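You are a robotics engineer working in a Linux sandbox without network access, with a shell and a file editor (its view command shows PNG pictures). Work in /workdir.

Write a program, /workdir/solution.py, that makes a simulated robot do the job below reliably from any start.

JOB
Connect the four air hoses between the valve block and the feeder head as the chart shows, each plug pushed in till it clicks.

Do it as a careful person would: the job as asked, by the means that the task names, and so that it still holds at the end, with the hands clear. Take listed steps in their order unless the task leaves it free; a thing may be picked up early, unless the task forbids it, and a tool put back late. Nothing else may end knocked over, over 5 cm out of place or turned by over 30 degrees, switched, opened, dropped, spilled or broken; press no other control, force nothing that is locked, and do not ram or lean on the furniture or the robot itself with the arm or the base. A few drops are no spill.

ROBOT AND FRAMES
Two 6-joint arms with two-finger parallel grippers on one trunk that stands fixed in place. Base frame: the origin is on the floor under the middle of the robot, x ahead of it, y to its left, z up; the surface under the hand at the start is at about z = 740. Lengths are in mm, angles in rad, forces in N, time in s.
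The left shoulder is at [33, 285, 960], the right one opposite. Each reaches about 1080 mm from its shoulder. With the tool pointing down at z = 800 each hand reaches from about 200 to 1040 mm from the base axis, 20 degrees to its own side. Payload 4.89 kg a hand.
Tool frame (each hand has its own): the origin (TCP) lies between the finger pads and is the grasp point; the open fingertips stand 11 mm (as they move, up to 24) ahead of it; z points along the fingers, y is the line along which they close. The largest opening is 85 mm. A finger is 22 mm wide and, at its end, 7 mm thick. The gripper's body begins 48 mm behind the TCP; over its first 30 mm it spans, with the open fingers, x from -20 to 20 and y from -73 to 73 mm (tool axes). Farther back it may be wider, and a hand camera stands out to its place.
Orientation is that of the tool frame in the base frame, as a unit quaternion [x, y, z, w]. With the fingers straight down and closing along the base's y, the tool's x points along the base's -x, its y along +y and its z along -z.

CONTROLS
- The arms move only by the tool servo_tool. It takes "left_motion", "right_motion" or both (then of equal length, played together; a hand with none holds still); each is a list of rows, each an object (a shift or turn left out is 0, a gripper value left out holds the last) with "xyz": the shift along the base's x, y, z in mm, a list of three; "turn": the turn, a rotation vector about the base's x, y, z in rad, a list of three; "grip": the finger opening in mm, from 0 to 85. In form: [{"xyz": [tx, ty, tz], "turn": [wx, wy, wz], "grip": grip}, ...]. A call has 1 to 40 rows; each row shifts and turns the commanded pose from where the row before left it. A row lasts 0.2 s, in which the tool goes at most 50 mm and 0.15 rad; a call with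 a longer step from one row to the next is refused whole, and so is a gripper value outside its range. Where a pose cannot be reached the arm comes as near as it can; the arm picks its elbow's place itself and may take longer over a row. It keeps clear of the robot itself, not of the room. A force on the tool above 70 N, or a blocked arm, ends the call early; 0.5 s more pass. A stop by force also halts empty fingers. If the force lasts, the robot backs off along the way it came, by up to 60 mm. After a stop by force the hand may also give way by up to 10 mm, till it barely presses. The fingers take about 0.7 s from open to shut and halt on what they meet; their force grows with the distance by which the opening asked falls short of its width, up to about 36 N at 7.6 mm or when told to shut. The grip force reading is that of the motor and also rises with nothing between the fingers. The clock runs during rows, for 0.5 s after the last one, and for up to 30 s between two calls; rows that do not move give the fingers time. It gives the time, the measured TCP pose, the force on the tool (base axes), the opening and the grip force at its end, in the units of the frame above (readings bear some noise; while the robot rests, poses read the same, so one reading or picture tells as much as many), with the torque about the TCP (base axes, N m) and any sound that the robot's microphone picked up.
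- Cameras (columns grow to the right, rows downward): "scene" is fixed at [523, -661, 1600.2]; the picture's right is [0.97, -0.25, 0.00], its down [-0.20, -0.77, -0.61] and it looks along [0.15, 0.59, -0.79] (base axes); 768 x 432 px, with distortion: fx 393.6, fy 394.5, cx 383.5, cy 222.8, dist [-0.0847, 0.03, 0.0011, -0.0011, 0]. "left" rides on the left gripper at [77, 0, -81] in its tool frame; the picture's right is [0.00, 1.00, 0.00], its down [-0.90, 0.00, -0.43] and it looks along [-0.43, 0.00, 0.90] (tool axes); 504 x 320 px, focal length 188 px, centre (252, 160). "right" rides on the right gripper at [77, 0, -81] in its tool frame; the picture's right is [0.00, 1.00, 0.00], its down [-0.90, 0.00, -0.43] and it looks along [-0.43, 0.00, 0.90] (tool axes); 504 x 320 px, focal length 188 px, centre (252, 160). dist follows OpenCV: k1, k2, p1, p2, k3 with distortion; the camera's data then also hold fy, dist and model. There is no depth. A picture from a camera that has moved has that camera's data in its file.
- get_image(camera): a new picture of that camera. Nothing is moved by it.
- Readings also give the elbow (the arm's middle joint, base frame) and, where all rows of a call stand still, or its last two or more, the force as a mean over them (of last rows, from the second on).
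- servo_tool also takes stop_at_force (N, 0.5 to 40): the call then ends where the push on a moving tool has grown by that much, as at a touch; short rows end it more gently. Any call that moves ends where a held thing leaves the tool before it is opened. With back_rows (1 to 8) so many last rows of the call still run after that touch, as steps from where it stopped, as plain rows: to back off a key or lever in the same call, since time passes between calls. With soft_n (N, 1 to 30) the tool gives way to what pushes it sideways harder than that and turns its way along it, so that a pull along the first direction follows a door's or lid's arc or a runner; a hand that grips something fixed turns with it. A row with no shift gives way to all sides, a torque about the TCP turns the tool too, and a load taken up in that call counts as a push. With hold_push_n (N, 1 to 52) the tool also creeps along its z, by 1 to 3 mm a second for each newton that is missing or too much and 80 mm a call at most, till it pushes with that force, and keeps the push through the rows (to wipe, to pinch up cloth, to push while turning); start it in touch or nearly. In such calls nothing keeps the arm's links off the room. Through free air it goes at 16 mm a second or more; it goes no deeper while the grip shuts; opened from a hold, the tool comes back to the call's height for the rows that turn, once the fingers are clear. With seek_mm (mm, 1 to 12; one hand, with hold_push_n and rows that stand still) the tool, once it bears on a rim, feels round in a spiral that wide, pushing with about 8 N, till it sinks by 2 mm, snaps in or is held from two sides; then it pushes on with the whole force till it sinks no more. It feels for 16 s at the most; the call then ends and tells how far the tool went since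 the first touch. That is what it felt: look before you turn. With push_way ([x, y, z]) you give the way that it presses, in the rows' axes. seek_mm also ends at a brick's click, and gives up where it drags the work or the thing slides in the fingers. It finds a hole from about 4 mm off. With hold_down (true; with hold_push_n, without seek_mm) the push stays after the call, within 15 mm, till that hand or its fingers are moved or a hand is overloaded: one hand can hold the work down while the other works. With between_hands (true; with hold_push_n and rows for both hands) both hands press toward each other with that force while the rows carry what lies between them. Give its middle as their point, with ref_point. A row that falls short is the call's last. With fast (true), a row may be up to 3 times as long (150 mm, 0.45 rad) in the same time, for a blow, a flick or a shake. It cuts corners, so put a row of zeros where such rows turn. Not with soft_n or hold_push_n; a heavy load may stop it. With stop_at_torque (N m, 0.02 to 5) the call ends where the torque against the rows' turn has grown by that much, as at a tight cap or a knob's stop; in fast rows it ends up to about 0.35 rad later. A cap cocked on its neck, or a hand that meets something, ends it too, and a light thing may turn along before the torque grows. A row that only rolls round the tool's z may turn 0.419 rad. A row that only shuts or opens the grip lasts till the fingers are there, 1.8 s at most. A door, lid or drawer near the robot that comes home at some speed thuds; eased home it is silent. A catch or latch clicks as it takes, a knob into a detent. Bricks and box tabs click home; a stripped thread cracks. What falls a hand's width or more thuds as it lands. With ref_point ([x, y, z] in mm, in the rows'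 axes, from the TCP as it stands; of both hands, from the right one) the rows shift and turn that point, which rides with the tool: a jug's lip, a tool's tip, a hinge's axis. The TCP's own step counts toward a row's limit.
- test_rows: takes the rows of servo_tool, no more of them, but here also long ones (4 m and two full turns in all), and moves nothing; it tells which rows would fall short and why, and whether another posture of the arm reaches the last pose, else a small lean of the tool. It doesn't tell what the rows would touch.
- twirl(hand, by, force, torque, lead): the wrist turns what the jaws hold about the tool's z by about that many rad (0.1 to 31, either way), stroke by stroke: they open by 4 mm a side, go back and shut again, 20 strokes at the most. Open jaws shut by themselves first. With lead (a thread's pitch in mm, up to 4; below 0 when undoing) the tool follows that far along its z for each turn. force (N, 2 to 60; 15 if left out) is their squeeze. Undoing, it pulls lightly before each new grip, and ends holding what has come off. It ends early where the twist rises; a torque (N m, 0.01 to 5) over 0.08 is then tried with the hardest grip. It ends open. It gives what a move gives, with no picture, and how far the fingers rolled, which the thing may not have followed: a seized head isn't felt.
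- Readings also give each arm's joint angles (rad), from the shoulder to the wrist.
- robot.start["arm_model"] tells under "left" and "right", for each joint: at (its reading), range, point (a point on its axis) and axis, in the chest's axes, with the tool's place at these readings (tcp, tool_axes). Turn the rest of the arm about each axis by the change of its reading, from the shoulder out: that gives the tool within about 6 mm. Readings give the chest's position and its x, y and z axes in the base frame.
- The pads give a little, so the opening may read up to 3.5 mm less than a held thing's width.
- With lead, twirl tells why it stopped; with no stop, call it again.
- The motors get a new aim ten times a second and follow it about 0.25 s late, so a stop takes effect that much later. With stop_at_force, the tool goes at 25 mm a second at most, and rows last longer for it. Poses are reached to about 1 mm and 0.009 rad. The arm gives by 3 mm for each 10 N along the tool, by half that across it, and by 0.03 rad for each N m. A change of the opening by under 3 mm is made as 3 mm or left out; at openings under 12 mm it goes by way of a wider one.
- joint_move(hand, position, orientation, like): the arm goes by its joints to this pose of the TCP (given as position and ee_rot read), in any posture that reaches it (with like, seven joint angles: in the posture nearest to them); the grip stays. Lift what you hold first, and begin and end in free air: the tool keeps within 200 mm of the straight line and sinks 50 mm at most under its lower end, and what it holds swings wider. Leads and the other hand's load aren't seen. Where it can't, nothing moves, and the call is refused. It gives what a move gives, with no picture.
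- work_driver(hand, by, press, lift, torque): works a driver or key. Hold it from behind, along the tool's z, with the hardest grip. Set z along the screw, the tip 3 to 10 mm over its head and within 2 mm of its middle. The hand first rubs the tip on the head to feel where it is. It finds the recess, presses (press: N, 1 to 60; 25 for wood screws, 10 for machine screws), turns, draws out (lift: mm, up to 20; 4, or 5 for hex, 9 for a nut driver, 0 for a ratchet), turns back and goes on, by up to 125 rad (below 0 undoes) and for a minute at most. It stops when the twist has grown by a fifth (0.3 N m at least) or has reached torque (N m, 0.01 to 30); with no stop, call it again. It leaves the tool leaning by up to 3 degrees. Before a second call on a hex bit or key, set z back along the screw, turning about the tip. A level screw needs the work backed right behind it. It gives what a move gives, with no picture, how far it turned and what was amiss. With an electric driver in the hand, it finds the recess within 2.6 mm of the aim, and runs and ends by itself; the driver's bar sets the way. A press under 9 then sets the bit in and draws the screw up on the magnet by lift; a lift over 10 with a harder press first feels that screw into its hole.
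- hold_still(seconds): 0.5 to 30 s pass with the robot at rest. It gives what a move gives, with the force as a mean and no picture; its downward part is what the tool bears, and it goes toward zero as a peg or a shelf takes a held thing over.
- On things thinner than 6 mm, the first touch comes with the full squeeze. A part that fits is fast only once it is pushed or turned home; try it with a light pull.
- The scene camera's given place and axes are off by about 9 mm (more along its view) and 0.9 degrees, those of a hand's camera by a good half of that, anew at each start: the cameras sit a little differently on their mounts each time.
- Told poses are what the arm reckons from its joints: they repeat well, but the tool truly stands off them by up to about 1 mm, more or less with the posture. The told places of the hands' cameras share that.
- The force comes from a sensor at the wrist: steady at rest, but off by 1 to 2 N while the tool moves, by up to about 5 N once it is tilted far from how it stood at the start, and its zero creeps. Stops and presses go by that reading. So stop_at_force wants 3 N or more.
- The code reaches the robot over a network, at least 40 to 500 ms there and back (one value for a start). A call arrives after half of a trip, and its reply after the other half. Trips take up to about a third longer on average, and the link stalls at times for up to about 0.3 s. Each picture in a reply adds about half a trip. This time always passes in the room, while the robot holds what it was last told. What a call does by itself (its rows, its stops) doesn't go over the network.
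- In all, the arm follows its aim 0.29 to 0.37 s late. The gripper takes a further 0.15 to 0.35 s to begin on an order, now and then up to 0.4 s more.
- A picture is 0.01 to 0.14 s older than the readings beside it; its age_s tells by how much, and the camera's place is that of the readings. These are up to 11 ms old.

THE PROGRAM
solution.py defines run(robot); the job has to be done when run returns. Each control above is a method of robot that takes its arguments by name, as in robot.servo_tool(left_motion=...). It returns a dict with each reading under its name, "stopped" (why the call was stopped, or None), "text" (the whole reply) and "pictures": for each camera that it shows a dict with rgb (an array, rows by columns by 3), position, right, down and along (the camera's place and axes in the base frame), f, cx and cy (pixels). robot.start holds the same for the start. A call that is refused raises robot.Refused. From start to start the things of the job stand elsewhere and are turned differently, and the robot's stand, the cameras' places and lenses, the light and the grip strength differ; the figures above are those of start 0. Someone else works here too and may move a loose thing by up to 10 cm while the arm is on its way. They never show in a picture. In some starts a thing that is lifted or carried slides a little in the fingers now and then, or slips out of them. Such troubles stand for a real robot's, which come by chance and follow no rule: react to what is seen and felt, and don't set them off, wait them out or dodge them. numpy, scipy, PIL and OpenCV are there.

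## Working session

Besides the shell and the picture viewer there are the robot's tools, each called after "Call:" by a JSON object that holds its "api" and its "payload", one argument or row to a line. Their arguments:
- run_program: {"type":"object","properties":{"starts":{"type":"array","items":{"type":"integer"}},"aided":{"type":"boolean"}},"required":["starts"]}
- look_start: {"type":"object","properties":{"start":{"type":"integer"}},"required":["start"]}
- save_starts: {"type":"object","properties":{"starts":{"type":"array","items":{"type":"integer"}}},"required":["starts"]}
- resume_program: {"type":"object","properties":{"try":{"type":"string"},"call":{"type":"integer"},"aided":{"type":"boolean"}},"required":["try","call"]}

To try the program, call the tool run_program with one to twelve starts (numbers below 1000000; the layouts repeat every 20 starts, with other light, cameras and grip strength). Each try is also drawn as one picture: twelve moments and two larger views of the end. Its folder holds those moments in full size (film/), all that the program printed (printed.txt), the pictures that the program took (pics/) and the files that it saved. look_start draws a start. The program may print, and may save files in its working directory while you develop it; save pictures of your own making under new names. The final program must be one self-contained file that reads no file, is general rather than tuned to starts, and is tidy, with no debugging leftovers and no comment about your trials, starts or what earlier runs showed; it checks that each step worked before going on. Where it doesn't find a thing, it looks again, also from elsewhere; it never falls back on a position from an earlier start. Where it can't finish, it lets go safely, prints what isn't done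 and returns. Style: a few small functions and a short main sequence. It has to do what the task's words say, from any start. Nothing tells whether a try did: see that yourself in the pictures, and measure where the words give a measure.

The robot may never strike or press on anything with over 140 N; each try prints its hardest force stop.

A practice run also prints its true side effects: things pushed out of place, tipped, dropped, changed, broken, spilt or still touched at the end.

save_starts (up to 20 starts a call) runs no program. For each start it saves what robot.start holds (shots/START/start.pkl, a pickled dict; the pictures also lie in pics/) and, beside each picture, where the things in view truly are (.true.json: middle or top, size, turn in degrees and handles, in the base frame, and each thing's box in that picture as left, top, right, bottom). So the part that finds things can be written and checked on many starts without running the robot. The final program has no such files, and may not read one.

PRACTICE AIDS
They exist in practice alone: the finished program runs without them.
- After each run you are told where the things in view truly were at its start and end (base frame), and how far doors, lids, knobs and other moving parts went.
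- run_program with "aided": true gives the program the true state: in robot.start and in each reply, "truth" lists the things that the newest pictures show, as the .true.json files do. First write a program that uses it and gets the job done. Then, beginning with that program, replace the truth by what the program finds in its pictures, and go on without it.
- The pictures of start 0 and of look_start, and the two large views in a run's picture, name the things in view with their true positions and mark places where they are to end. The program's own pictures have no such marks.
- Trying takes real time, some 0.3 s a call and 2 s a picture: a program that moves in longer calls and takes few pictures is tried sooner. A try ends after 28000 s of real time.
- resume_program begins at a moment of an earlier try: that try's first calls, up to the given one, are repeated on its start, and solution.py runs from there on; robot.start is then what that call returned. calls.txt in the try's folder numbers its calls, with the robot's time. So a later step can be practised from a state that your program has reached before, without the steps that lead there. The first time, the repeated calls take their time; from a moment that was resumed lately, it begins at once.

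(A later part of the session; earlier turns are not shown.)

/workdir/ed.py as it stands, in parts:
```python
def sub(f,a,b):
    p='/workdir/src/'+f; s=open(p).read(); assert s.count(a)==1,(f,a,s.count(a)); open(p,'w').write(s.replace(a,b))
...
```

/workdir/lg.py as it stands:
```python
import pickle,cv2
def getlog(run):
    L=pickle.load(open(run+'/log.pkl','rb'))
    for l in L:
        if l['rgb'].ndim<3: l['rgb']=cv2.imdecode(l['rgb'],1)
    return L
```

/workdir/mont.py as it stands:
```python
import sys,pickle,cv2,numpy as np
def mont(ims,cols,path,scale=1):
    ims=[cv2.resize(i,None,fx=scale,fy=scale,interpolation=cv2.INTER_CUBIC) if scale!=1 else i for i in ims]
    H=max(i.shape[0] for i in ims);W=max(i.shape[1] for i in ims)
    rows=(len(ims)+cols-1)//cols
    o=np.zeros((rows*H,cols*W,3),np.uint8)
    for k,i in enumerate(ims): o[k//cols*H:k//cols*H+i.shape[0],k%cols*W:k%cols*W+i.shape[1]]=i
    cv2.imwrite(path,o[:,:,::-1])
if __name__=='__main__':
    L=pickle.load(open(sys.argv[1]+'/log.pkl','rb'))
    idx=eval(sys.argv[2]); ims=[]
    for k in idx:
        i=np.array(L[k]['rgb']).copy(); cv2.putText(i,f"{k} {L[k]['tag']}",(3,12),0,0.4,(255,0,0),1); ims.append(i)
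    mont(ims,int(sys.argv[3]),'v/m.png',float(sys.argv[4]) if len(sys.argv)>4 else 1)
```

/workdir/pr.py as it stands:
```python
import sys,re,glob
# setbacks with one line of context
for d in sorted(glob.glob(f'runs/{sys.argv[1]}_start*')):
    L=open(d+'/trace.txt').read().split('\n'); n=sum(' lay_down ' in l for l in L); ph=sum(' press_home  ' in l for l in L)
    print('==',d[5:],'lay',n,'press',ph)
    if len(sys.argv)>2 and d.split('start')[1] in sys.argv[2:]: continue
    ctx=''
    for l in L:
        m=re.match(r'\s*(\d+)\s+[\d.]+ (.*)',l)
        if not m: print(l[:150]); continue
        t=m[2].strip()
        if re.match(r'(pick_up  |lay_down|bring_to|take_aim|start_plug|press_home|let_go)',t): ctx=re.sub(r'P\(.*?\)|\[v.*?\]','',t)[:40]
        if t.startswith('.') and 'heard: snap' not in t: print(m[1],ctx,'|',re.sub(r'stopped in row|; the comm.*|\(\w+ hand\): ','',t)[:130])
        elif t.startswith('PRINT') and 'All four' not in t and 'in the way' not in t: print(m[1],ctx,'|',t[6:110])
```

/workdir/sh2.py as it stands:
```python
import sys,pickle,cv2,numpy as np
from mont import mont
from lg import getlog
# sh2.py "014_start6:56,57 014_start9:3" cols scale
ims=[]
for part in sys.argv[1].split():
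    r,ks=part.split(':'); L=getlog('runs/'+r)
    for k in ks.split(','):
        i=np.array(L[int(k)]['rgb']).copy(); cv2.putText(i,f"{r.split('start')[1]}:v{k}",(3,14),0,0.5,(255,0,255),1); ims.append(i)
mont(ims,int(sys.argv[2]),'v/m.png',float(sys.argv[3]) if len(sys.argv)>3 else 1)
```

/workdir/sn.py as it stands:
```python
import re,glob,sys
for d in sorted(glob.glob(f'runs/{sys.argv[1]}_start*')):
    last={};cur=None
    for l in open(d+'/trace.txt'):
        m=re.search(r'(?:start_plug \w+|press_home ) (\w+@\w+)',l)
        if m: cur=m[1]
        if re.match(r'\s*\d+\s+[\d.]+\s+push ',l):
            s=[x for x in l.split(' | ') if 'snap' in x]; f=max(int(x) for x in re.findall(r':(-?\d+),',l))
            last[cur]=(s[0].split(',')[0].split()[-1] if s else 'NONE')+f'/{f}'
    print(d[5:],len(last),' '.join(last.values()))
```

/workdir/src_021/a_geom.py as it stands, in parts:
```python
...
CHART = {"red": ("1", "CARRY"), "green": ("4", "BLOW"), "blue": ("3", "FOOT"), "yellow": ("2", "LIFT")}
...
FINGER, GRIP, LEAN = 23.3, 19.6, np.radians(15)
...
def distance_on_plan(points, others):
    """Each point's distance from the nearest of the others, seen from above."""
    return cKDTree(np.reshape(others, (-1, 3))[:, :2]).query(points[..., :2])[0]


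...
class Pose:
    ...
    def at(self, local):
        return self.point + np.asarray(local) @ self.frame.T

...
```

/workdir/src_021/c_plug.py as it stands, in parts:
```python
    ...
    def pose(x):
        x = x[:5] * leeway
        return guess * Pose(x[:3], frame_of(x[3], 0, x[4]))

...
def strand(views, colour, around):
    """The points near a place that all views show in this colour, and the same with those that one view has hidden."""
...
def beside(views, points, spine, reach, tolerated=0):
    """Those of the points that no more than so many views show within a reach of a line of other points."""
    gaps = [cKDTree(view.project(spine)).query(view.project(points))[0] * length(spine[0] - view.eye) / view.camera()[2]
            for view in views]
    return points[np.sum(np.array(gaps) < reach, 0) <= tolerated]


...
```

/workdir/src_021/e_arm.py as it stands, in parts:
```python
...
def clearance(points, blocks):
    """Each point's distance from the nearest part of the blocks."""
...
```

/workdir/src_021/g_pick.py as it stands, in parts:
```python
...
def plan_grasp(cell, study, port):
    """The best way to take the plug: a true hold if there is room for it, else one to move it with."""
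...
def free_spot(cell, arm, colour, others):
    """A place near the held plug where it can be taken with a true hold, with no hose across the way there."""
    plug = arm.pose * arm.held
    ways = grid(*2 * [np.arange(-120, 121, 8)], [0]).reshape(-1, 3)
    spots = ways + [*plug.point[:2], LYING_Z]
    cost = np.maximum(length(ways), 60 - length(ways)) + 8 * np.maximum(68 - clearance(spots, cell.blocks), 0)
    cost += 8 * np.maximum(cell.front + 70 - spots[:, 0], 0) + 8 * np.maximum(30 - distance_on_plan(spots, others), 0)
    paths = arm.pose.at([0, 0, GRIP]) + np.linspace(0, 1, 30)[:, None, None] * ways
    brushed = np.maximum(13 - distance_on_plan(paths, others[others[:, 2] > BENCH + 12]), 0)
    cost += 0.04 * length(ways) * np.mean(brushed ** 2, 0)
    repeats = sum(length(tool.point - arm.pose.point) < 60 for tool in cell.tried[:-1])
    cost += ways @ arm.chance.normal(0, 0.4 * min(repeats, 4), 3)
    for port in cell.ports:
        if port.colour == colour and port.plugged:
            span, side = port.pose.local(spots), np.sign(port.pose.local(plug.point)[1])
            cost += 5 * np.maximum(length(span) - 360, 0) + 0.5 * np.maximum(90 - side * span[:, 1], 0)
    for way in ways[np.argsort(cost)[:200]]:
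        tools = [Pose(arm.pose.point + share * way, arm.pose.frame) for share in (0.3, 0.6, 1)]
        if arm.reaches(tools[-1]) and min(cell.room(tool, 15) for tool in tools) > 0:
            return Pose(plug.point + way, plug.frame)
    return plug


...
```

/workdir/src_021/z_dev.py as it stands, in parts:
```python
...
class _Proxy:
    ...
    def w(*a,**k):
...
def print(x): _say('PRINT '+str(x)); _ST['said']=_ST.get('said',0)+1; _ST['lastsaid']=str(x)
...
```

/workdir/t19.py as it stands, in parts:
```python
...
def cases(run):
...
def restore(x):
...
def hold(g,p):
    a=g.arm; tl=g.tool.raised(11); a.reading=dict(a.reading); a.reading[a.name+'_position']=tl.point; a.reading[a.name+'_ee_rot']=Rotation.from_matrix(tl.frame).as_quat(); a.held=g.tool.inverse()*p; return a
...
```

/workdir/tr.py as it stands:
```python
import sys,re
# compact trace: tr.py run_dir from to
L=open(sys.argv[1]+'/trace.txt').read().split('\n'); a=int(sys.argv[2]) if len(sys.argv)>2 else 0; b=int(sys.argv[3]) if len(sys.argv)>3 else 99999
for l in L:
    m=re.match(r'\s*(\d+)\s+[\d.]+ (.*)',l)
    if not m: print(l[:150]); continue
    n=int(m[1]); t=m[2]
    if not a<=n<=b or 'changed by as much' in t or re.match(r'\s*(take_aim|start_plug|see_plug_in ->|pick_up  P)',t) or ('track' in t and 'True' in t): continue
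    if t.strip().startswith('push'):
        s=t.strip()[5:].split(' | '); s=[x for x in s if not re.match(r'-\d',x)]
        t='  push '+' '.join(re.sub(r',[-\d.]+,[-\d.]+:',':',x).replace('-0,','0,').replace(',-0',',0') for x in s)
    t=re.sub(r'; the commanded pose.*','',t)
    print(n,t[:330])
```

View /workdir/v/m.png

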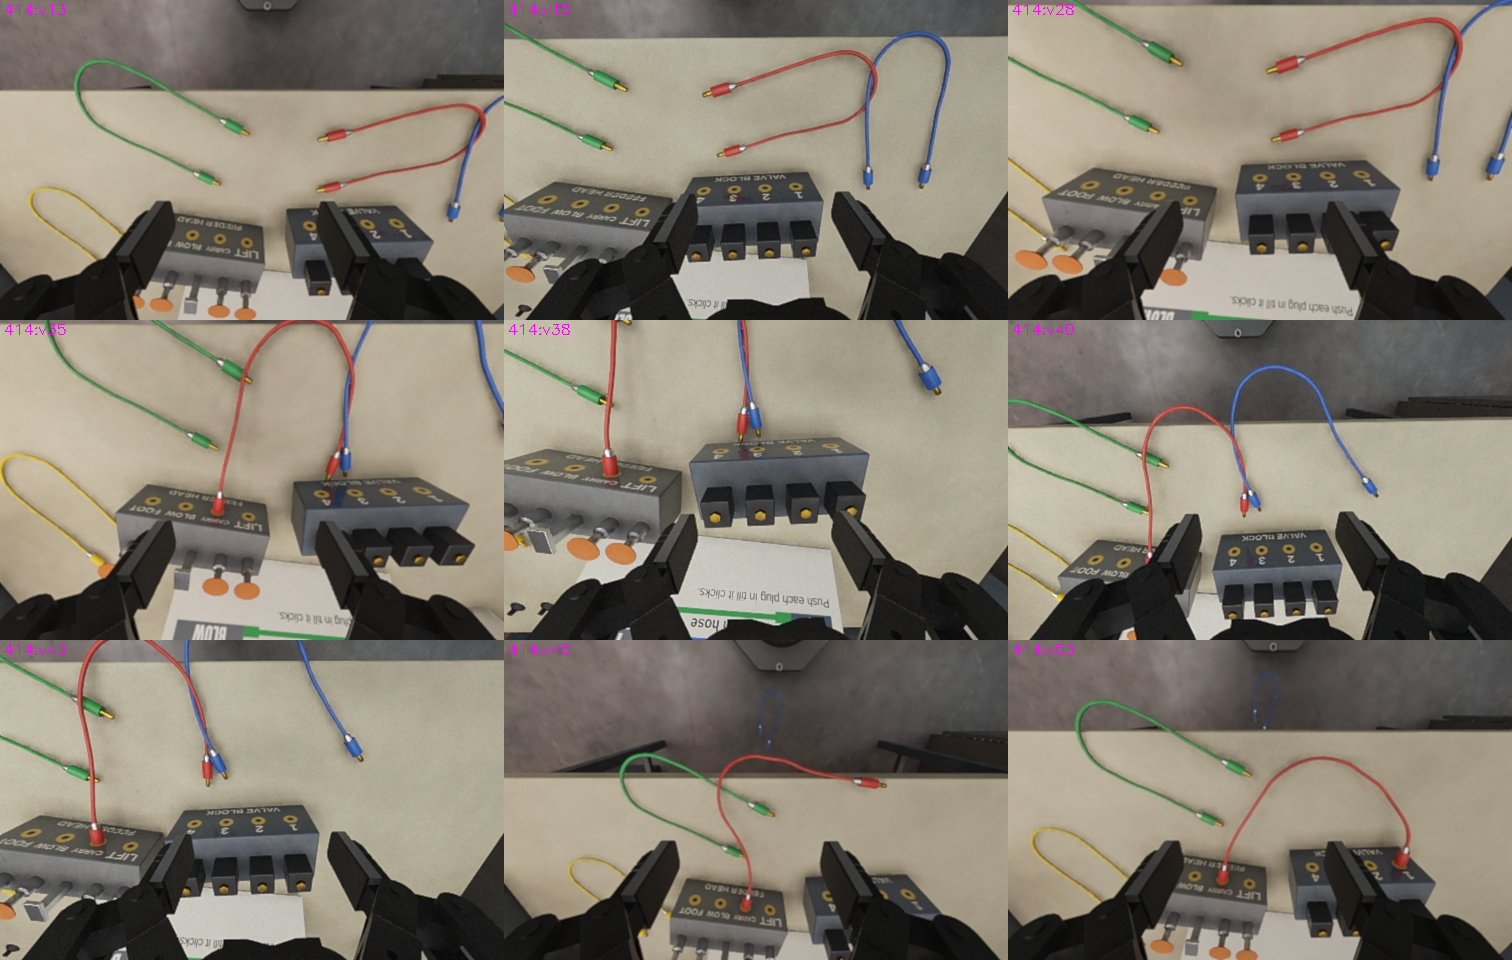

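```bash
cd /workdir && ls runs | tr '\n' ' '; cat ov.sh; echo; sh ov.sh 017 214; sh ov.sh 021 403 404 408 419 409 417 400 402 405 406 418; python3 pr.py 021 | cut -c1-200 | grep -v "no loose blue" | head -60; python3 sn.py 021
```

```text
002_start0 003_start0 004_start0 005_start1 005_start2 005_start5 005_start8 006_start5 007_start2 008_start2 009_start2 011_start1 012_start1 013_start0 013_start1 013_start2 013_start5 014_start1 014_start10 014_start17 014_start18 014_start2 014_start5 014_start6 014_start9 015_start103 015_start104 015_start107 015_start108 015_start111 015_start112 015_start113 015_start114 015_start115 015_start116 015_start117 015_start119 016_start103 016_start104 016_start107 016_start108 016_start111 016_start112 016_start113 016_start114 016_start115 016_start116 016_start117 016_start119 017_start200 017_start201 017_start202 017_start205 017_start206 017_start208 017_start209 017_start210 017_start214 017_start217 017_start218 017_start219 018_start209 019_start209 020_start301 020_start303 020_start304 020_start307 020_start308 020_start309 020_start310 020_start311 020_start312 020_start313 020_start315 020_start316 021_start400 021_start402 021_start403 021_start404 021_start405 021_start406 021_start408 021_start409 021_start414 021_start417 021_start418 021_start419 r=$1; shift
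for s in $@; do echo "== $s"; python3 tr.py runs/${r}_start$s | awk '/connect  /{if(l)print l; l=$1" "$3":"} /plan G/{l=l" "(($0~/True/)?"T":"f")} /lay_down  /{l=l"L"} /press_home  /{l=l"P"} /PRINT/{l=l"!"} END{print l}' | grep -v ":$" | cut -c1-120; done

== 214
28 red: T TL T
161 green: T T
253 blue: TL TP T
400 yellow: T TP!
== 403
32 red: TP T
161 green: TP fL T
318 yellow: T T
406 blue: TP TP!
== 404
33 red: T T
131 green: TP fL T
285 blue: T T
375 yellow: fL T TP!
== 408
33 red: T T! TP
201 green: T fL T
326 yellow: T TP
448 blue: TP T!
== 419
33 red: T T
125 green: T TP
255 yellow: T T
349 blue: T T!
== 409
33 red: T T
128 green: fL TP fL fL TP
370 blue: T T
462 yellow: T T!
== 417
33 red: fL T T
156 green: fL TP fL f! fL T
402 blue: T T
492 yellow: TP T!
== 400
33 red: TP T
163 green: T fL T! TP
368 blue: T T
459 yellow: T T!
== 402
32 red: TP T
164 green: T T
260 blue: TP T
399 yellow: T TP!
== 405
33 red: T T
128 green: T fL T
250 blue: T T
355 yellow: TP TP!
== 406
33 red: T fL T
152 green: TP T
284 blue: T TP
404 yellow: T TP!
== 418
32 red: T!L fL T f! fL TP
302 green: TP T
441 blue: TP T
564 yellow: fL TP T!
== 021_start400 lay 1 press 2
268 bring_to  right green@BLOW | . right [604.6, -164.2, 850.5] F[-0.1, -0.4, -0.6] w0.0 heard: thud  5 the held thing left the tool
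269 bring_to  right green@BLOW | green hose: stopped in row 5 (right hand): the held thing left the tool; the commanded pose is now the m

== 021_start402 lay 0 press 3

== 021_start403 lay 1 press 4

== 021_start404 lay 2 press 2

== 021_start405 lay 1 press 2

== 021_start406 lay 1 press 3

== 021_start408 lay 1 press 3
97 bring_to  left red@1 | . left [639.5, 159.1, 870.0] F[0.1, 0.9, -0.7] w0.0  6 the held thing left the tool
98 bring_to  left red@1 | red hose: stopped in row 6 (left hand): the held thing left the tool; the commanded pose is now the meas

== 021_start409 lay 3 press 2
278 pick_up   green@BLOW | . left [539.7, 40.0, 764.5] F[-0.5, -0.8, 0.8] w15.5  7 GUARD

== 021_start414 lay 2 press 3
53 bring_to  right red@CARRY | . right [540.3, 65.3, 798.4] F[-0.3, -0.3, 0.0] w0.0  2 the held thing left the tool
54 bring_to  right red@CARRY | red hose: stopped in row 2 (right hand): the held thing left the tool; the commanded pose is now the mea
165 lay_down  left red arr | . left [447.9, -52.7, 775.1] F[0.3, 0.4, -1.1] w4.3 heard: thud
167 lay_down  left red arr | . left [448.4, -52.2, 757.6] F[-0.3, 0.3, -0.8] w26.4 heard: thud, thud
3288 let_go  blue | Not done: blue hose at 3, blue hose at FOOT

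== 021_start417 lay 4 press 2
305 pick_up   green@BLOW | green hose: the fingers missed the plug
342 pick_up   green@BLOW | . right [590.8, -4.1, 764.1] F[0.1, 1.1, 0.8] w16.4  7 GUARD
346 lay_down  right green arr | . right [529.6, -51.9, 780.1] F[0.6, 1.7, -0.5] w3.5  6 GUARD
347 lay_down  right green arr | stopped in row 6 (right hand): the force on the tool changed by as much as was asked; the commanded pose

== 021_start418 lay 4 press 4
57 start_plug right red@CARRY  | . right [602.6, -71.9, 814.5] F[0.7, -0.4, -0.6] w14.5  1 the held thing left the tool
58 start_plug right red@CARRY  | red hose: stopped in row 1 (right hand): the held thing left the tool; the commanded pose is now the mea
175 pick_up   red@1 | red hose: the fingers missed the plug

== 021_start419 lay 0 press 1

021_start400 8 13.0/24 13.1/13 12.0/10 10.5/21 10.2/15 11.7/15 10.3/17 11.9/11
021_start402 8 15.7/32 12.3/19 11.0/14 13.3/19 13.1/22 12.2/19 10.4/16 10.4/18
021_start403 8 14.8/26 12.0/11 12.9/23 10.2/18 11.2/12 10.9/11 11.4/23 10.8/21
021_start404 8 12.0/17 13.2/13 18.6/29 9.1/10 12.9/9 12.9/14 11.5/17 14.1/24
021_start405 8 12.6/9 12.8/14 11.6/18 11.3/9 13.5/15 12.8/18 17.4/22 13.7/22
021_start406 8 12.6/16 12.1/9 18.6/31 10.6/16 11.6/15 13.4/20 11.0/11 14.7/27
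021_start408 8 11.6/16 14.6/22 12.0/11 12.4/18 11.3/18 10.2/9 17.2/34 10.8/16
021_start409 8 12.9/9 12.4/15 14.5/20 11.2/19 11.4/18 11.2/17 10.9/12 11.5/10
021_start414 6 13.1/15 12.0/15 15.1/29 11.0/11 14.8/28 16.4/31
021_start417 8 11.1/17 13.5/12 15.6/27 11.6/13 13.5/10 12.1/9 15.0/26 12.2/15
021_start418 8 12.5/12 17.6/27 9.9/15 13.1/10 14.9/21 10.4/10 11.3/20 12.3/9
021_start419 8 10.1/9 11.5/14 11.7/12 10.6/22 12.6/18 12.8/11 12.6/16 13.3/13
```

```bash
cd /workdir && for r in 015_start114 016_start114 017_start214; do grep -n "fit \[v[0-9]* v[0-9]* v[0-9]*\] \|plan G\|free_spot\|connect " runs/$r/trace.txt | head -16 | cut -c1-140; echo; done; cat t20.py; cat t21.py
```

```text
2:  28   32.0 connect  red
5:  39   46.4  fit [v15 v16 v17] P(541.6,57.8,746.7 y-74.4 p0.4 s0.76) moved[-0.36, 0.28, 0.83] err[0.41, -0.87, -0.31] dy-0.4 truepitch0
7:  39   46.4   plan G(right [-114.0, 0.0, 15.0] o36.0 True w85.3) at [-1.0, 1.0, 1.0] dyaw -40 hose7
20:  86  131.7  fit [v23 v24 v25] P(657.1,29.1,747.3 y-30.9 p0.0 s0.80) moved[-0.76, -0.56, 0.29] err[-0.58, -0.56, 0.27] dy0.1 truepitch0
22:  86  131.7   plan G(left [-27.0, 0.0, -0.0] o24.0 False w85.3) at [-41.0, -1.0, -3.0] dyaw 4 hose7
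27:  95  149.3   free_spot -> P(608.7,29.1,757.1 y-30.8 p0.2 s0.00)
29: 110  168.1  fit [v29 v30 v31] P(625.3,55.3,747.9 y2.4 p-0.3 s0.78) moved[-0.27, 0.0, 0.48] err[-1.25, -0.58, -0.07] dy0.4 truepitch0
31: 110  168.1   plan G(left [2.0, 0.0, 15.0] o24.0 True w85.3) at [-2.0, -0.0, -1.0] dyaw 0 hose4
43: 145  228.3 connect  green
46: 157  241.4  fit [v37 v38 v39] P(528.9,-94.1,746.6 y61.5 p3.4 s0.78) moved[0.12, -0.15, -0.39] err[0.07, -0.09, -0.39] dy0.5 truepitch0
48: 157  241.4   plan G(right [62.0, 0.0, 15.0] o24.0 True w85.3) at [-3.0, -0.0, 1.0] dyaw 0 hose7
61: 202  314.1  fit [v45 v46 v47] P(635.7,-140.1,746.2 y-19.5 p2.1 s0.77) moved[0.32, 0.04, -1.52] err[-0.06, 0.04, -1.8] dy0.5 truepitch0
63: 202  314.1   plan G(right [-20.0, 0.0, 15.0] o24.0 True w85.3) at [-3.0, 0.0, 1.0] dyaw 0 hose7
75: 237  371.7 connect  blue
78: 249  388.0  fit [v53 v54 v55] P(618.5,200.9,747.0 y25.5 p1.4 s0.77) moved[0.48, 0.41, -0.27] err[-5.22, 0.1, -0.88] dy-179.5 truepitch0
80: 249  388.0   plan G(left [-4.0, 0.0, 15.0] o33.0 True w85.3) at [-1.0, 1.0, 0.0] dyaw -30 hose7

2:  28   31.6 connect  red
5:  39   45.9  fit [v15 v16 v17] P(541.8,57.5,746.3 y-74.3 p0.3 s0.76) moved[-0.07, 0.01, -0.39] err[0.69, -0.72, -0.71] dy-0.3 truepitch0
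7:  39   45.9   plan G(right [-74.0, 0.0, 15.0] o24.0 True w85.3) at [-3.0, 0.0, 1.0] dyaw 0 hose8
20:  87  131.4  fit [v23 v24 v25] P(653.0,47.4,747.9 y-7.6 p0.8 s0.80) moved[-0.96, -0.47, 1.53] err[-0.51, -0.01, 0.86] dy0.4 truepitch0
22:  87  131.4   plan G(left [-8.0, 0.0, 15.0] o24.0 True w85.3) at [-2.0, 0.0, -0.0] dyaw 0 hose5
34: 121  190.0 connect  green
37: 133  203.2  fit [v31 v32 v33] P(528.7,-94.0,746.7 y61.4 p3.3 s0.76) moved[-0.09, 0.18, -0.59] err[0.08, 0.2, -0.34] dy0.4 truepitch0
39: 133  203.2   plan G(right [61.0, 0.0, 15.0] o24.0 True w84.8) at [-3.0, -0.0, 1.0] dyaw 0 hose8
53: 186  284.8  fit [v39 v40 v41] P(635.8,-140.2,746.0 y-19.6 p1.8 s0.76) moved[-0.01, 0.01, -0.69] err[0.06, -0.03, -2.04] dy0.4 truepitch0
55: 186  284.8   plan G(right [-20.0, 0.0, 15.0] o24.0 True w85.3) at [-3.0, 0.0, 2.0] dyaw 0 hose8
67: 220  341.6 connect  blue
70: 232  355.4  fit [v47 v48 v49] P(619.7,199.1,746.6 y19.5 p0.9 s0.78) moved[0.6, 0.68, 0.04] err[-5.04, -0.09, -1.33] dy-179.5 truepitch0
72: 232  355.4   plan G(left [-10.0, 0.0, 15.0] o33.0 True w85.3) at [-1.0, 1.0, 1.0] dyaw -30 hose7
85: 277  423.3  fit [v55 v56 v57] P(567.7,184.9,746.6 y85.0 p0.4 s0.72) moved[0.01, 0.07, 0.72] err[-4.64, 0.08, -1.35] dy-180.0 truepitch0
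87: 277  423.3   plan G(right [85.0, 0.0, 15.0] o24.0 True w23.7) at [-3.0, 0.0, 1.0] dyaw 0 hose7
105: 347  561.4 connect  yellow

2:  28   31.9 connect  red
5:  39   46.9  fit [v15 v16 v17] P(542.4,58.6,746.9 y-74.0 p-1.4 s0.77) moved[0.15, 0.01, -0.49]
7:  39   46.9   plan G(right [-74.0, 0.0, 15.0] o24.0 True w85.1) at [-3.0, 0.0, 0.0] dyaw 0 hose8
20:  86  132.6  fit [v23 v24 v25] P(656.4,38.9,748.5 y-26.6 p0.5 s0.81) moved[-0.56, -0.19, 1.59]
22:  86  132.6   plan G(left [-17.0, -0.0, 15.0] o27.0 True w85.1) at [-2.0, -0.0, -1.0] dyaw 10 hose7
32:  96  153.9    free_spot -> P(608.1,38.5,781.7 y-16.6 p-0.1 s0.00)
38: 127  204.7  fit [v35 v36 v37] P(618.9,51.9,747.6 y4.4 p-0.2 s0.79) moved[-0.17, -0.01, 0.55]
40: 127  204.7   plan G(left [4.0, 0.0, 15.0] o24.0 True w85.1) at [-2.0, -0.0, -0.0] dyaw 0 hose6
52: 161  264.1 connect  green
55: 173  277.5  fit [v43 v44 v45] P(529.6,-93.4,746.5 y60.9 p1.3 s0.73) moved[-0.01, -0.28, -0.05]
57: 173  277.5   plan G(right [61.0, 0.0, 15.0] o24.0 True w85.1) at [-3.0, 0.0, 1.0] dyaw -0 hose8
70: 218  350.5  fit [v51 v52 v53] P(635.3,-139.3,747.5 y-20.1 p0.9 s0.78) moved[0.6, -0.15, -0.69]
72: 218  350.5   plan G(right [-20.0, 0.0, 15.0] o24.0 True w84.8) at [-2.0, 0.0, -0.0] dyaw -0 hose8
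84: 253  408.9 connect  blue
87: 265  424.2  fit [v59 v60 v61] P(564.0,224.7,748.7 y44.2 p-0.1 s0.79) moved[1.32, -0.19, 2.37]
89: 265  424.2   plan G(left [44.0, 0.0, 15.0] o24.0 True w84.8) at [-2.0, -0.0, -1.0] dyaw 0 hose8

from t19 import *
import t11
def old_spot(cell, arm, colour, others):
    plug = arm.pose * arm.held
    ways = grid(*2 * [np.arange(-120, 121, 8)], [0]).reshape(-1, 3)
    spots = ways + [*plug.point[:2], LYING_Z]
    cost = np.maximum(length(ways), 60 - length(ways)) + 5 * np.maximum(70 - clearance(spots, cell.blocks), 0)
    cost += 5 * np.maximum(cell.front + 70 - spots[:, 0], 0) + 8 * np.maximum(32 - distance_on_plan(spots, others), 0)
    passed = distance_on_plan(arm.pose.point + np.linspace(0.2, 1, 12)[:, None, None] * ways, others[others[:, 2] > BENCH + 12])
    cost += 150 * (passed.min(0) < 14)
    for port in cell.ports:
        if port.colour == colour and port.plugged:
            span, side = port.pose.local(spots), np.sign(port.pose.local(plug.point)[1])
            cost += 5 * np.maximum(length(span) - 360, 0) + np.maximum(90 - side * span[:, 1], 0)
    for way in ways[np.argsort(cost)[:200]]:
        tools = [Pose(arm.pose.point + share * way, arm.pose.frame) for share in (0.3, 0.6, 1)]
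        if arm.reaches(tools[-1]) and min(cell.room(tool, 15) for tool in tools) > 0:
            return Pose(plug.point + way, plug.frame)
    return plug
from types import SimpleNamespace as N
ims=[]; cells={}
for r in ('017','016'):
  for run,x,plug,hose,others,name,tool in pickle.load(open(f'/tmp/moves{r}.pkl','rb')):
    case,plugged,corners=x
    C=pickle.load(open(f'runs/{run}/cal.pkl','rb')); c=Cell(R); c.blocks=[Block(p) for p,f in C['blocks']]
    c.ports=[Port(n, colour, block, names.index(n)) for colour, pair in CHART.items() for n, block, names in zip(pair, c.blocks, PORT_NAMES)]
    for b in c.blocks: b.plugged={p.index for p in c.ports if p.block is b and p.name in plugged}
    for a,k in zip(c.arms,corners): a.corner=k
    c.front=corners[0][0]-165
    if '210' in run or '201' in run: continue
    g=N(arm=c.arms[name=='right'],tool=tool); a=hold(g,plug); c.tried=[tool]
    s=[old_spot(c,a,case[2],others),free_spot(c,a,case[2],others)]
    ims.append(picture(c,None,N(plug=plug,hose=hose,others=others),g,s,f'{run[9:]} {case[2]} {case[1][0]}'))
print(len(ims)); mont(ims[:40],8,'v/m.png',0.72)
from t19 import *
ims=[]
for run,col in(('018_start209','green'),('017_start208','yellow'),('016_start108','yellow')):
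  for x in cases(run):
    if x[0][5] or x[0][2]!=col: continue
    x=(x[0],x[1]|({'1','4','CARRY'} if '018' in run else set()),x[2])
    try:
        c,vs,st,port=restore(x); g=plan_grasp(c,st,port)
    except Setback as e: print(e); continue
    e=way_in(c,g,st.others); tool=g.tool; g.tool=Pose(tool.point+e,tool.frame); p=Pose(st.plug.point+e,st.plug.frame); a=hold(g,p); s=free_spot(c,a,col,st.others); g.tool=tool
    ims.append(picture(c,vs,st,g,[p,s],f'{run[9:]} {x[0][1][0]} {fouled(tool,g.opening,st.others)}'))
mont(ims,6,'v/m.png',0.9)
```

```bash
cd /workdir && cat > t27.py <<'E'
from t19 import *
import t11
out=[]
for r in sys.argv[1:]:
  for d in sorted(glob.glob(f'runs/{r}_start*')):
    if '210' in d: continue
    n=0
    for x in cases(d[5:]):
        if x[0][5]: continue
        n+=1
        if n>6: break
        try:
            c,vs,st,port=restore(x); g=plan_grasp(c,st,port)
        except Setback as e: continue
        if g.true: continue
        loose=[k for k in CHART if k!=port.colour and not any(p.plugged for p in c.ports if p.colour==k)]
        spine=np.array([st.plug.at([a,0,0]) for a in range(28,-28,-4)]+[s.point for s in st.hose])
        near={}
        for k in loose:
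            cl=strand(vs,k,st.plug.point)[0]; cl=cl[clearance(cl,c.blocks)>0] if len(cl) else cl
            if k=='yellow' and len(cl): cl=beside(vs,cl,spine[:5],7)
            if len(cl): near[k]=(int((distance_on_plan(cl,spine)<15).sum()),int((distance_on_plan(cl,spine)<40).sum()))
        a=hold(g,st.plug); s=free_spot(c,a,port.colour,st.others); w=s.point-st.plug.point; f=g.tool.at([0,0,GRIP])
        anch=any(p.plugged for p in c.ports if p.colour==port.colour)
        print(d[5:],port.colour,'anch' if anch else 'loose',x[0][1][0],'plug x-front',int(st.plug.point[0]-c.front),'finger',int(f[0]-c.front),'way',w[:2].round(),{k:v for k,v in near.items() if v[1]},flush=True)
        out.append((d[5:],x,st.plug,st.hose,st.others,g.arm.name,g.tool))
pickle.dump(out,open('/tmp/moves_all.pkl','wb'))
E
python3 t27.py 021 020 017 016
```

```text
021_start400 green anch 47 plug x-front 197 finger 143 way [-48. -48.] {'yellow': (0, 8)}
021_start403 green anch 47 plug x-front 260 finger 131 way [-16. -56.] {'yellow': (781, 1711)}
021_start404 green anch 45 plug x-front 288 finger 238 way [-32.   0.] {'yellow': (110, 255)}
021_start404 yellow loose 77 plug x-front 267 finger 266 way [-16. -48.] {}
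021_start405 green anch 43 plug x-front 223 finger 157 way [-40. -32.] {'yellow': (62, 72)}
021_start406 red anch 25 plug x-front 261 finger 199 way [-56.   0.] {'blue': (7, 134), 'yellow': (19, 50)}
021_start408 green anch 57 plug x-front 207 finger 139 way [-64.  40.] {'yellow': (173, 456)}
021_start409 green loose 35 plug x-front 133 finger 148 way [-24. -16.] {}
021_start409 green anch 50 plug x-front 267 finger 234 way [-80.   0.] {}
021_start409 green anch 56 plug x-front 248 finger 209 way [-64. -64.] {'yellow': (0, 72)}
021_start414 red anch 37 plug x-front 172 finger 58 way [-40. -24.] {'blue': (409, 711), 'yellow': (1, 77)}
021_start414 red anch 42 plug x-front 132 finger 22 way [  0. -32.] {'blue': (364, 668), 'yellow': (0, 47)}
021_start417 red loose 17 plug x-front 103 finger 120 way [ 24. -16.] {'green': (429, 1024), 'yellow': (1, 58)}
021_start417 green loose 40 plug x-front 90 finger 92 way [-16. -64.] {}
021_start417 green anch 55 plug x-front 250 finger 216 way [-80. -32.] {'yellow': (0, 9)}
021_start417 green anch 60 plug x-front 238 finger 237 way [-56.  32.] {'yellow': (0, 82)}
021_start417 green anch 72 plug x-front 249 finger 209 way [-56.  40.] {'yellow': (0, 27)}
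021_start418 red loose 31 plug x-front 205 finger 167 way [-16. -24.] {'green': (168, 1195), 'yellow': (0, 71)}
021_start418 red anch 48 plug x-front 221 finger 100 way [-24.  32.] {'green': (431, 1516), 'yellow': (2, 73)}
021_start418 red anch 59 plug x-front 221 finger 158 way [-24.  40.] {'green': (433, 1349)}
021_start418 yellow loose 118 plug x-front 328 finger 329 way [-16. -24.] {}
020_start301 red anch 25 plug x-front 265 finger 262 way [-48.  24.] {'yellow': (0, 49)}
020_start303 green anch 41 plug x-front 257 finger 254 way [-56.  40.] {'yellow': (481, 1316)}
020_start304 green anch 51 plug x-front 288 finger 238 way [-112.   40.] {'yellow': (62, 228)}
020_start304 yellow anch 112 plug x-front 224 finger 163 way [-48. -40.] {}
020_start304 yellow anch 123 plug x-front 238 finger 175 way [-32.  -0.] {}
020_start304 yellow anch 129 plug x-front 238 finger 235 way [-40. -64.] {}
020_start304 yellow anch 140 plug x-front 240 finger 238 way [-72. -32.] {}
020_start304 yellow anch 145 plug x-front 286 finger 184 way [-120.  -16.] {}
020_start307 red anch 25 plug x-front 261 finger 215 way [-64.   8.] {'yellow': (0, 50)}
020_start308 green anch 63 plug x-front 207 finger 126 way [-64.  40.] {'yellow': (154, 436)}
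020_start308 yellow anch 104 plug x-front 169 finger 168 way [-40. -32.] {}
020_start308 yellow anch 109 plug x-front 125 finger 124 way [-24. -16.] {}
020_start309 green loose 31 plug x-front 131 finger 146 way [-16. -24.] {}
020_start309 green anch 46 plug x-front 266 finger 264 way [-80.  -8.] {}
020_start309 green anch 54 plug x-front 242 finger 203 way [-56. -56.] {'yellow': (0, 45)}
020_start310 green anch 54 plug x-front 184 finger 143 way [-16. -24.] {}
020_start316 red anch 23 plug x-front 268 finger 207 way [-120.   64.] {'yellow': (51, 64)}
020_start316 red anch 28 plug x-front 219 finger 181 way [-72.  24.] {'yellow': (0, 11)}
017_start200 green anch 39 plug x-front 200 finger 144 way [-64. -24.] {'yellow': (0, 22)}
017_start201 red anch 25 plug x-front 269 finger 265 way [-48.  16.] {'yellow': (0, 19)}
017_start201 yellow anch 107 plug x-front 128 finger 128 way [-16.  24.] {}
017_start201 yellow anch 127 plug x-front 140 finger 128 way [ 16. -32.] {}
017_start201 yellow anch 146 plug x-front 135 finger 136 way [-24.  16.] {}
017_start201 yellow anch 166 plug x-front 134 finger 134 way [-24.  16.] {}
017_start201 yellow anch 214 plug x-front 134 finger 135 way [-24.  16.] {}
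017_start205 green anch 39 plug x-front 222 finger 156 way [-40. -32.] {'yellow': (76, 91)}
017_start206 blue anch 71 plug x-front 176 finger 174 way [-32.  16.] {}
017_start208 green anch 54 plug x-front 206 finger 128 way [-56.  48.] {'yellow': (183, 502)}
017_start208 yellow anch 95 plug x-front 167 finger 140 way [-40. -32.] {}
017_start208 yellow anch 107 plug x-front 173 finger 143 way [-40. -40.] {}
017_start208 yellow anch 119 plug x-front 170 finger 168 way [-40. -40.] {}
017_start208 yellow anch 124 plug x-front 124 finger 124 way [-24. -16.] {}
017_start209 green loose 33 plug x-front 131 finger 147 way [-16. -24.] {}
017_start209 green anch 46 plug x-front 259 finger 227 way [-80.  -0.] {}
017_start209 green anch 51 plug x-front 269 finger 204 way [-96. -64.] {'yellow': (0, 29)}
017_start209 green anch 56 plug x-front 267 finger 193 way [-96. -48.] {'yellow': (0, 13)}
017_start209 green anch 61 plug x-front 271 finger 193 way [-104.  -40.] {'yellow': (0, 5)}
017_start209 green anch 68 plug x-front 261 finger 209 way [-80. -40.] {'yellow': (0, 6)}
017_start217 red loose 15 plug x-front 104 finger 122 way [ 24. -16.] {'green': (358, 922), 'yellow': (3, 72)}
017_start217 red anch 28 plug x-front 260 finger 258 way [-40.  40.] {'green': (244, 632), 'yellow': (110, 124)}
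017_start217 green anch 54 plug x-front 243 finger 204 way [-56.   0.] {}
017_start217 green anch 65 plug x-front 248 finger 208 way [-56.   8.] {'yellow': (0, 3)}
017_start217 green anch 70 plug x-front 228 finger 193 way [-40.   8.] {'yellow': (0, 19)}
017_start218 red anch 27 plug x-front 240 finger 150 way [-8. 40.] {'green': (668, 914), 'yellow': (54, 135)}
017_start218 yellow loose 76 plug x-front 331 finger 332 way [-16. -24.] {}
017_start219 yellow loose 65 plug x-front 219 finger 217 way [-16. -24.] {}
016_start103 green anch 39 plug x-front 257 finger 255 way [-56.  40.] {'yellow': (650, 1557)}
016_start104 green anch 55 plug x-front 286 finger 236 way [-104.   32.] {'yellow': (65, 182)}
016_start104 yellow loose 87 plug x-front 267 finger 266 way [-16. -48.] {}
016_start107 red anch 25 plug x-front 262 finger 217 way [-56.  -8.] {'yellow': (0, 84)}
016_start108 green anch 39 plug x-front 205 finger 122 way [-56.  40.] {'yellow': (272, 566)}
016_start108 green anch 44 plug x-front 205 finger 124 way [-56.  40.] {'yellow': (153, 460)}
016_start108 yellow anch 85 plug x-front 181 finger 149 way [-56. -32.] {}
016_start108 yellow anch 97 plug x-front 179 finger 178 way [-40. -40.] {}
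016_start108 yellow anch 109 plug x-front 178 finger 177 way [-48. -40.] {}
016_start108 yellow anch 120 plug x-front 175 finger 174 way [-40. -48.] {}
016_start116 red anch 25 plug x-front 269 finger 195 way [-120.   72.] {'yellow': (33, 46)}
016_start117 red loose 15 plug x-front 103 finger 120 way [ 24. -16.] {'green': (366, 893), 'yellow': (0, 58)}
016_start117 green anch 80 plug x-front 238 finger 187 way [-48. -24.] {'yellow': (51, 68)}
016_start117 green anch 85 plug x-front 238 finger 213 way [-48. -24.] {'yellow': (29, 29)}
016_start117 green anch 90 plug x-front 212 finger 211 way [-32.   8.] {'yellow': (0, 40)}
```

```bash
cd /workdir && cat mkres.py; sed -n 120,170p runs/021_start414/calls.txt | cut -c1-120
```

```text
# mkres.py run colours...  -> solution.py that resumes with the saved calibration
import sys,re,pickle,base64,glob,numpy as np
run=sys.argv[1]; C=pickle.load(open(f'runs/{run}/cal.pkl','rb'))
T=open(f'runs/{run}/trace.txt').read(); corners=[float(x) for x in re.search(r'\[\[([-\d.]+), ([-\d.]+)\] \[([-\d.]+), ([-\d.]+)\]\]',T).groups()]
st=pickle.load(open('shots/0/start.pkl','rb'))
data=dict(cal={k:[x.tolist() for x in v] for k,v in C['cal'].items()},blocks=[(p.tolist(),np.round(f).astype(int).tolist()) for p,f in C['blocks']],corners=corners,model=st['arm_model'],chest=list(st['chest position']))
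s=''.join(open(f).read() for f in sorted(glob.glob('src/[a-z]_*.py')))
s+=f'''
_D=_pk.loads(__import__('base64').b64decode({base64.b64encode(pickle.dumps(data,2))!r}))
def _run(robot):
    robot.start=dict(robot.start); robot.start.setdefault('arm_model',_D['model']); robot.start.setdefault('chest position',_D['chest'])
    if 'left_position' not in robot.start: robot.start.update(robot.hold_still(seconds=0.5))
    cell=Cell(robot); cell.blocks=[Block(p) for p,f in _D['blocks']]
    for b,(p,f) in zip(cell.blocks,_D['blocks']): b.face=np.float32(f)
    for a,k in zip(cell.arms,np.reshape(_D['corners'],(2,2))): a.corner=k; a.mount,a.cast=map(np.array,_D['cal'][a.name])
    _ST['cal']={{x.name:(x.mount.copy(),x.cast.copy()) for x in cell.arms}}; _ST['blocks']=[(b.place.copy(),b.face) for b in cell.blocks]; _say('survey '+_f([x.corner for x in cell.arms]))
    cell.front=_D['corners'][0]-165; cell.middle=np.mean(_D['corners'][1::2])
    cell.ports=[Port(name, colour, block, names.index(name)) for colour, pair in CHART.items() for name, block, names in zip(pair, cell.blocks, PORT_NAMES)]
    for b in cell.blocks: inspect(cell,b)
    for p in cell.ports: p.clicked=p.plugged
    for colour in {sys.argv[2:]!r}: connect(cell,colour)
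    print(str([p.name for p in cell.ports if p.clicked]))
'''
open('solution.py','w').write(s)
120 227.5 s servo_tool
121 228.8 s servo_tool
122 231.2 s servo_tool
123 231.4 s get_image
124 233.1 s servo_tool
125 233.3 s get_image
126 237.8 s servo_tool
127 241.0 s servo_tool
128 241.3 s get_image
129 242.9 s servo_tool
130 243.2 s get_image
131 244.9 s servo_tool
132 245.1 s get_image
133 249.2 s servo_tool
134 254.7 s servo_tool
135 256.1 s servo_tool
136 259.0 s servo_tool
137 260.1 s servo_tool
138 262.2 s servo_tool
139 264.1 s servo_tool
140 265.4 s servo_tool
141 268.2 s servo_tool
142 271.7 s servo_tool
143 273.6 s servo_tool
144 274.7 s servo_tool
145 278.4 s servo_tool
146 285.5 s servo_tool
147 287.4 s servo_tool
148 287.7 s get_image
149 289.4 s servo_tool
150 289.6 s get_image
151 291.4 s servo_tool
152 291.7 s get_image
153 293.3 s servo_tool
154 293.6 s get_image
155 295.5 s servo_tool
156 295.7 s get_image
157 299.5 s servo_tool
158 305.0 s servo_tool
159 306.4 s servo_tool
160 309.2 s servo_tool
161 310.3 s servo_tool
162 312.4 s servo_tool
163 314.3 s servo_tool
164 315.6 s servo_tool
165 320.8 s servo_tool
166 325.7 s servo_tool
167 327.6 s servo_tool
168 328.7 s servo_tool
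169 332.4 s servo_tool
170 339.8 s servo_tool
```

```bash
cd /workdir && cat ed.py && python3 - <<'E'
from ed import sub
sub('src/g_pick.py','''    paths = arm.pose.at([0, 0, GRIP]) + np.linspace(0, 1, 30)[:, None, None] * ways
''','''    paths = arm.pose.at([0, 0, GRIP]) + np.linspace(0, 1, 30)[:, None, None] * ways
    # Near the edge the fingers would sweep a loose hose off the bench.
    cost += 30 * np.maximum(min(cell.front + 60, paths[0, 0, 0]) - paths[-1, :, 0], 0)
''')
E
python3 mkres.py 021_start414 red
```

```text
def sub(f,a,b):
    p='/workdir/src/'+f; s=open(p).read(); assert s.count(a)==1,(f,a,s.count(a)); open(p,'w').write(s.replace(a,b))
def between(f,a,b,new):
    p='/workdir/src/'+f; s=open(p).read(); i=s.index(a); j=s.index(b,i) if b else len(s); open(p,'w').write(s[:i]+new+s[j:])Traceback (most recent call last):
  File "<stdin>", line 2, in <module>
  File "/workdir/ed.py", line 2, in sub
    p='/workdir/src/'+f; s=open(p).read(); assert s.count(a)==1,(f,a,s.count(a)); open(p,'w').write(s.replace(a,b))
                           ~~~~^^^
FileNotFoundError: [Errno 2] No such file or directory: '/workdir/src/src/g_pick.py'
```

Call:
{"api": "resume_program", "payload": {
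  "try": "021_start414",
  "call": 125
}}

```text
start 414: the program ran to its end; ended at 805 s after 268 calls; force stops 0; side effects: air blue hose a on the floor; air blue hose b on the floor; picture: runs/022_start414/film.png
truly, at the start (base frame, mm): red hose middle [556.0, 185.0, 746.0]; red plug middle [634.0, 66.0, 747.0], turned -163.0 degrees; red plug middle [543.0, 56.0, 747.0], turned -164.0 degrees; yellow hose middle [720.0, -403.0, 743.0]; yellow plug middle [801.0, -292.0, 747.0], turned -57.0 degrees; yellow plug middle [855.0, -376.0, 747.0], turned -57.0 degrees; blue hose middle [561.0, 324.0, 745.0]; blue plug middle [685.0, 395.0, 747.0], turned -82.0 degrees; blue plug middle [687.0, 299.0, 748.0], turned -75.0 degrees; green hose middle [511.0, -229.0, 743.0]; green plug middle [530.0, -92.0, 747.0], turned -29.0 degrees; green plug middle [617.0, -141.0, 747.0], turned -29.0 degrees; feeder head middle [746.0, -151.0, 805.0], turned -101.0 degrees; valve block middle [719.0, 97.0, 801.0], turned -88.0 degrees
truly, at the end (base frame, mm): red hose middle [575.0, 27.0, 764.0]; red plug middle [665.0, 164.0, 788.0], turned -89.0 degrees; red plug middle [700.0, -118.0, 788.0], turned -102.0 degrees; yellow hose middle [720.0, -403.0, 743.0]; yellow plug middle [801.0, -292.0, 747.0], turned -57.0 degrees; yellow plug middle [855.0, -376.0, 747.0], turned -57.0 degrees; blue hose middle [372.0, 101.0, 4.0]; blue plug middle [492.0, 201.0, 8.0], turned -69.0 degrees; blue plug middle [501.0, 27.0, 8.0], turned -95.0 degrees; green hose middle [511.0, -228.0, 743.0]; green plug middle [530.0, -91.0, 748.0], turned -29.0 degrees; green plug middle [617.0, -141.0, 747.0], turned -29.0 degrees; valve block middle [719.0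, 97.0, 801.0], turned -88.0 degrees; feeder head middle [746.0, -151.0, 805.0], turned -101.0 degrees; hose chart middle [959.0, -7.0, 873.0], turned -99.0 degrees
3 ['1', 'CARRY']
```

```bash
cd /workdir && grep -n "plan G\|free_spot\|thud\|PRINT" runs/022_start414/trace.txt | cut -c1-170; python3 - <<'E'
from ed import sub
sub('g_pick.py','''    paths = arm.pose.at([0, 0, GRIP]) + np.linspace(0, 1, 30)[:, None, None] * ways
''','''    paths = arm.pose.at([0, 0, GRIP]) + np.linspace(0, 1, 30)[:, None, None] * ways
    # Near the edge the fingers would sweep a loose hose off the bench.
    cost += 30 * np.maximum(min(cell.front + 60, paths[0, 0, 0]) - paths[-1, :, 0], 0)
''')
E
python3 mkres.py 021_start414 red && grep -c "Near the edge" solution.py
```

```text
10:  25  272.4   plan G(left [11.0, 0.0, -0.0] o16.0 False w85.1) at [-119.0, -17.0, -6.0] dyaw 21 hose7
15:  33  292.3   free_spot -> P(605.7,93.2,757.3 y-9.5 p-1.7 s0.00)
21:  49  324.0   plan G(left [16.0, 0.0, -0.0] o16.0 False w85.1) at [-70.0, -8.0, -7.0] dyaw 19 hose5
26:  57  348.1   free_spot -> P(591.1,151.5,757.0 y-2.7 p-3.3 s0.00)
30:  73  379.1   plan G(left [34.0, 0.0, -0.0] o16.0 False w85.1) at [-70.0, -6.0, -6.0] dyaw 15 hose8
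35:  81  404.0   free_spot -> P(583.2,127.3,757.3 y18.7 p-2.4 s0.00)
41:  97  434.6   plan G(left [33.0, 0.0, -0.0] o16.0 False w85.1) at [-73.0, -5.0, -5.0] dyaw 12 hose8
46: 105  459.2   free_spot -> P(574.5,98.8,756.7 y20.8 p-2.1 s0.00)
50: 121  488.8   plan G(left [27.0, 0.0, -0.0] o16.0 False w85.1) at [-109.0, -5.0, -6.0] dyaw 6 hose6
55: 129  513.8   free_spot -> P(567.1,204.6,756.7 y20.6 p-1.8 s0.00)
58: 131  519.9   PRINT stopped in row 6 (left hand): the force on the tool changed by as much as was asked; the commanded pose now lies on the row's line, as far along as
64: 146  547.9   plan G(left [74.0, 0.0, -0.0] o16.0 False w85.1) at [-133.0, -21.0, -6.0] dyaw 46 hose8
69: 154  569.6   free_spot -> P(552.2,131.6,756.2 y28.1 p-1.9 s0.00)
73: 170  603.0   plan G(left [42.0, 0.0, -0.0] o16.0 False w85.1) at [-96.0, -6.0, -3.0] dyaw 9 hose8
77: 177  622.1  PRINT red hose: the fingers missed the plug
88: 206  671.3   plan G(left [40.0, 0.0, -0.0] o16.0 False w85.1) at [-113.0, -4.0, -4.0] dyaw 4 hose8
93: 214  691.9   free_spot -> P(613.2,50.2,756.2 y36.2 p-1.0 s0.00)
94: 220  712.6     . left [524.4, -19.7, 990.5] F[-0.3, 0.2, -0.5] w26.4 heard: thud, thud
98: 232  733.6   plan G(left [11.0, 0.0, 15.0] o24.0 True w84.8) at [-2.0, 0.0, -0.0] dyaw 0 hose6
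111: 268  804.6 PRINT ['1', 'CARRY']
1
```

```bash
cd /workdir && grep -n "fit \[v[0-9]* v[0-9]*\] " runs/022_start414/trace.txt | cut -c1-100; python3 sh2.py "022_start414:6,11,16,21,26,31,36,47,52" 3 1
```

```text
7:  19  266.1  fit [v6 v7] P(653.7,53.0,747.9 y-9.8 p-1.3 s0.83) moved[-1.28, 0.61, 0.46]
16:  43  316.8  fit [v11 v12] P(582.4,87.4,748.1 y-2.8 p-2.3 s0.80) moved[-2.26, 0.98, 0.68]
17:  43  316.8  fit [v11 v12] P(457.5,44.7,754.1 y70.9 p2.0 s0.70) moved[-2.26, 2.85, 6.66]
18:  43  316.8  fit [v11 v12] P(453.9,28.7,755.3 y83.7 p15.0 s0.72) moved[1.74, 3.16, 7.93]
27:  67  372.9  fit [v16 v17] P(592.3,159.4,746.5 y18.6 p-2.5 s0.81) moved[-0.5, 0.32, -0.87]
36:  91  427.3  fit [v21 v22] P(582.3,131.0,747.4 y21.0 p-2.0 s0.81) moved[-2.48, -0.01, 0.0]
37:  91  427.3  fit [v21 v22] P(464.1,36.4,751.8 y80.4 p-1.4 s0.72) moved[0.07, 2.66, 4.39]
38:  91  427.3  fit [v21 v22] P(464.2,-2.0,746.5 y-75.9 p5.3 s0.72) moved[-0.57, -2.42, -0.94]
47: 115  482.8  fit [v26 v27] P(575.4,100.4,746.9 y20.8 p-1.5 s0.81) moved[-1.01, -0.93, -0.52]
59: 140  540.9  fit [v31 v32] P(569.7,171.9,745.9 y28.5 p-1.3 s0.80) moved[-2.95, -0.11, -1.48]
60: 140  540.9  fit [v31 v32] P(463.9,74.8,748.0 y104.5 p12.1 s0.71) moved[1.06, -1.92, 0.61]
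61: 140  540.9  fit [v31 v32] P(468.9,48.6,745.6 y-75.3 p3.4 s0.68) moved[0.59, -1.36, -1.79]
70: 164  596.2  fit [v36 v37] P(544.6,140.4,746.7 y32.8 p-1.2 s0.80) moved[-2.95, 0.48, -0.67]
85: 200  665.3  fit [v47 v48] P(548.7,138.2,747.4 y35.9 p-1.7 s0.83) moved[-0.57, 1.37, -0.03]
95: 225  721.3  fit [v52 v53] P(606.2,43.8,747.5 y10.8 p-0.4 s0.79) moved[-1.0, 0.72, 0.15]
```

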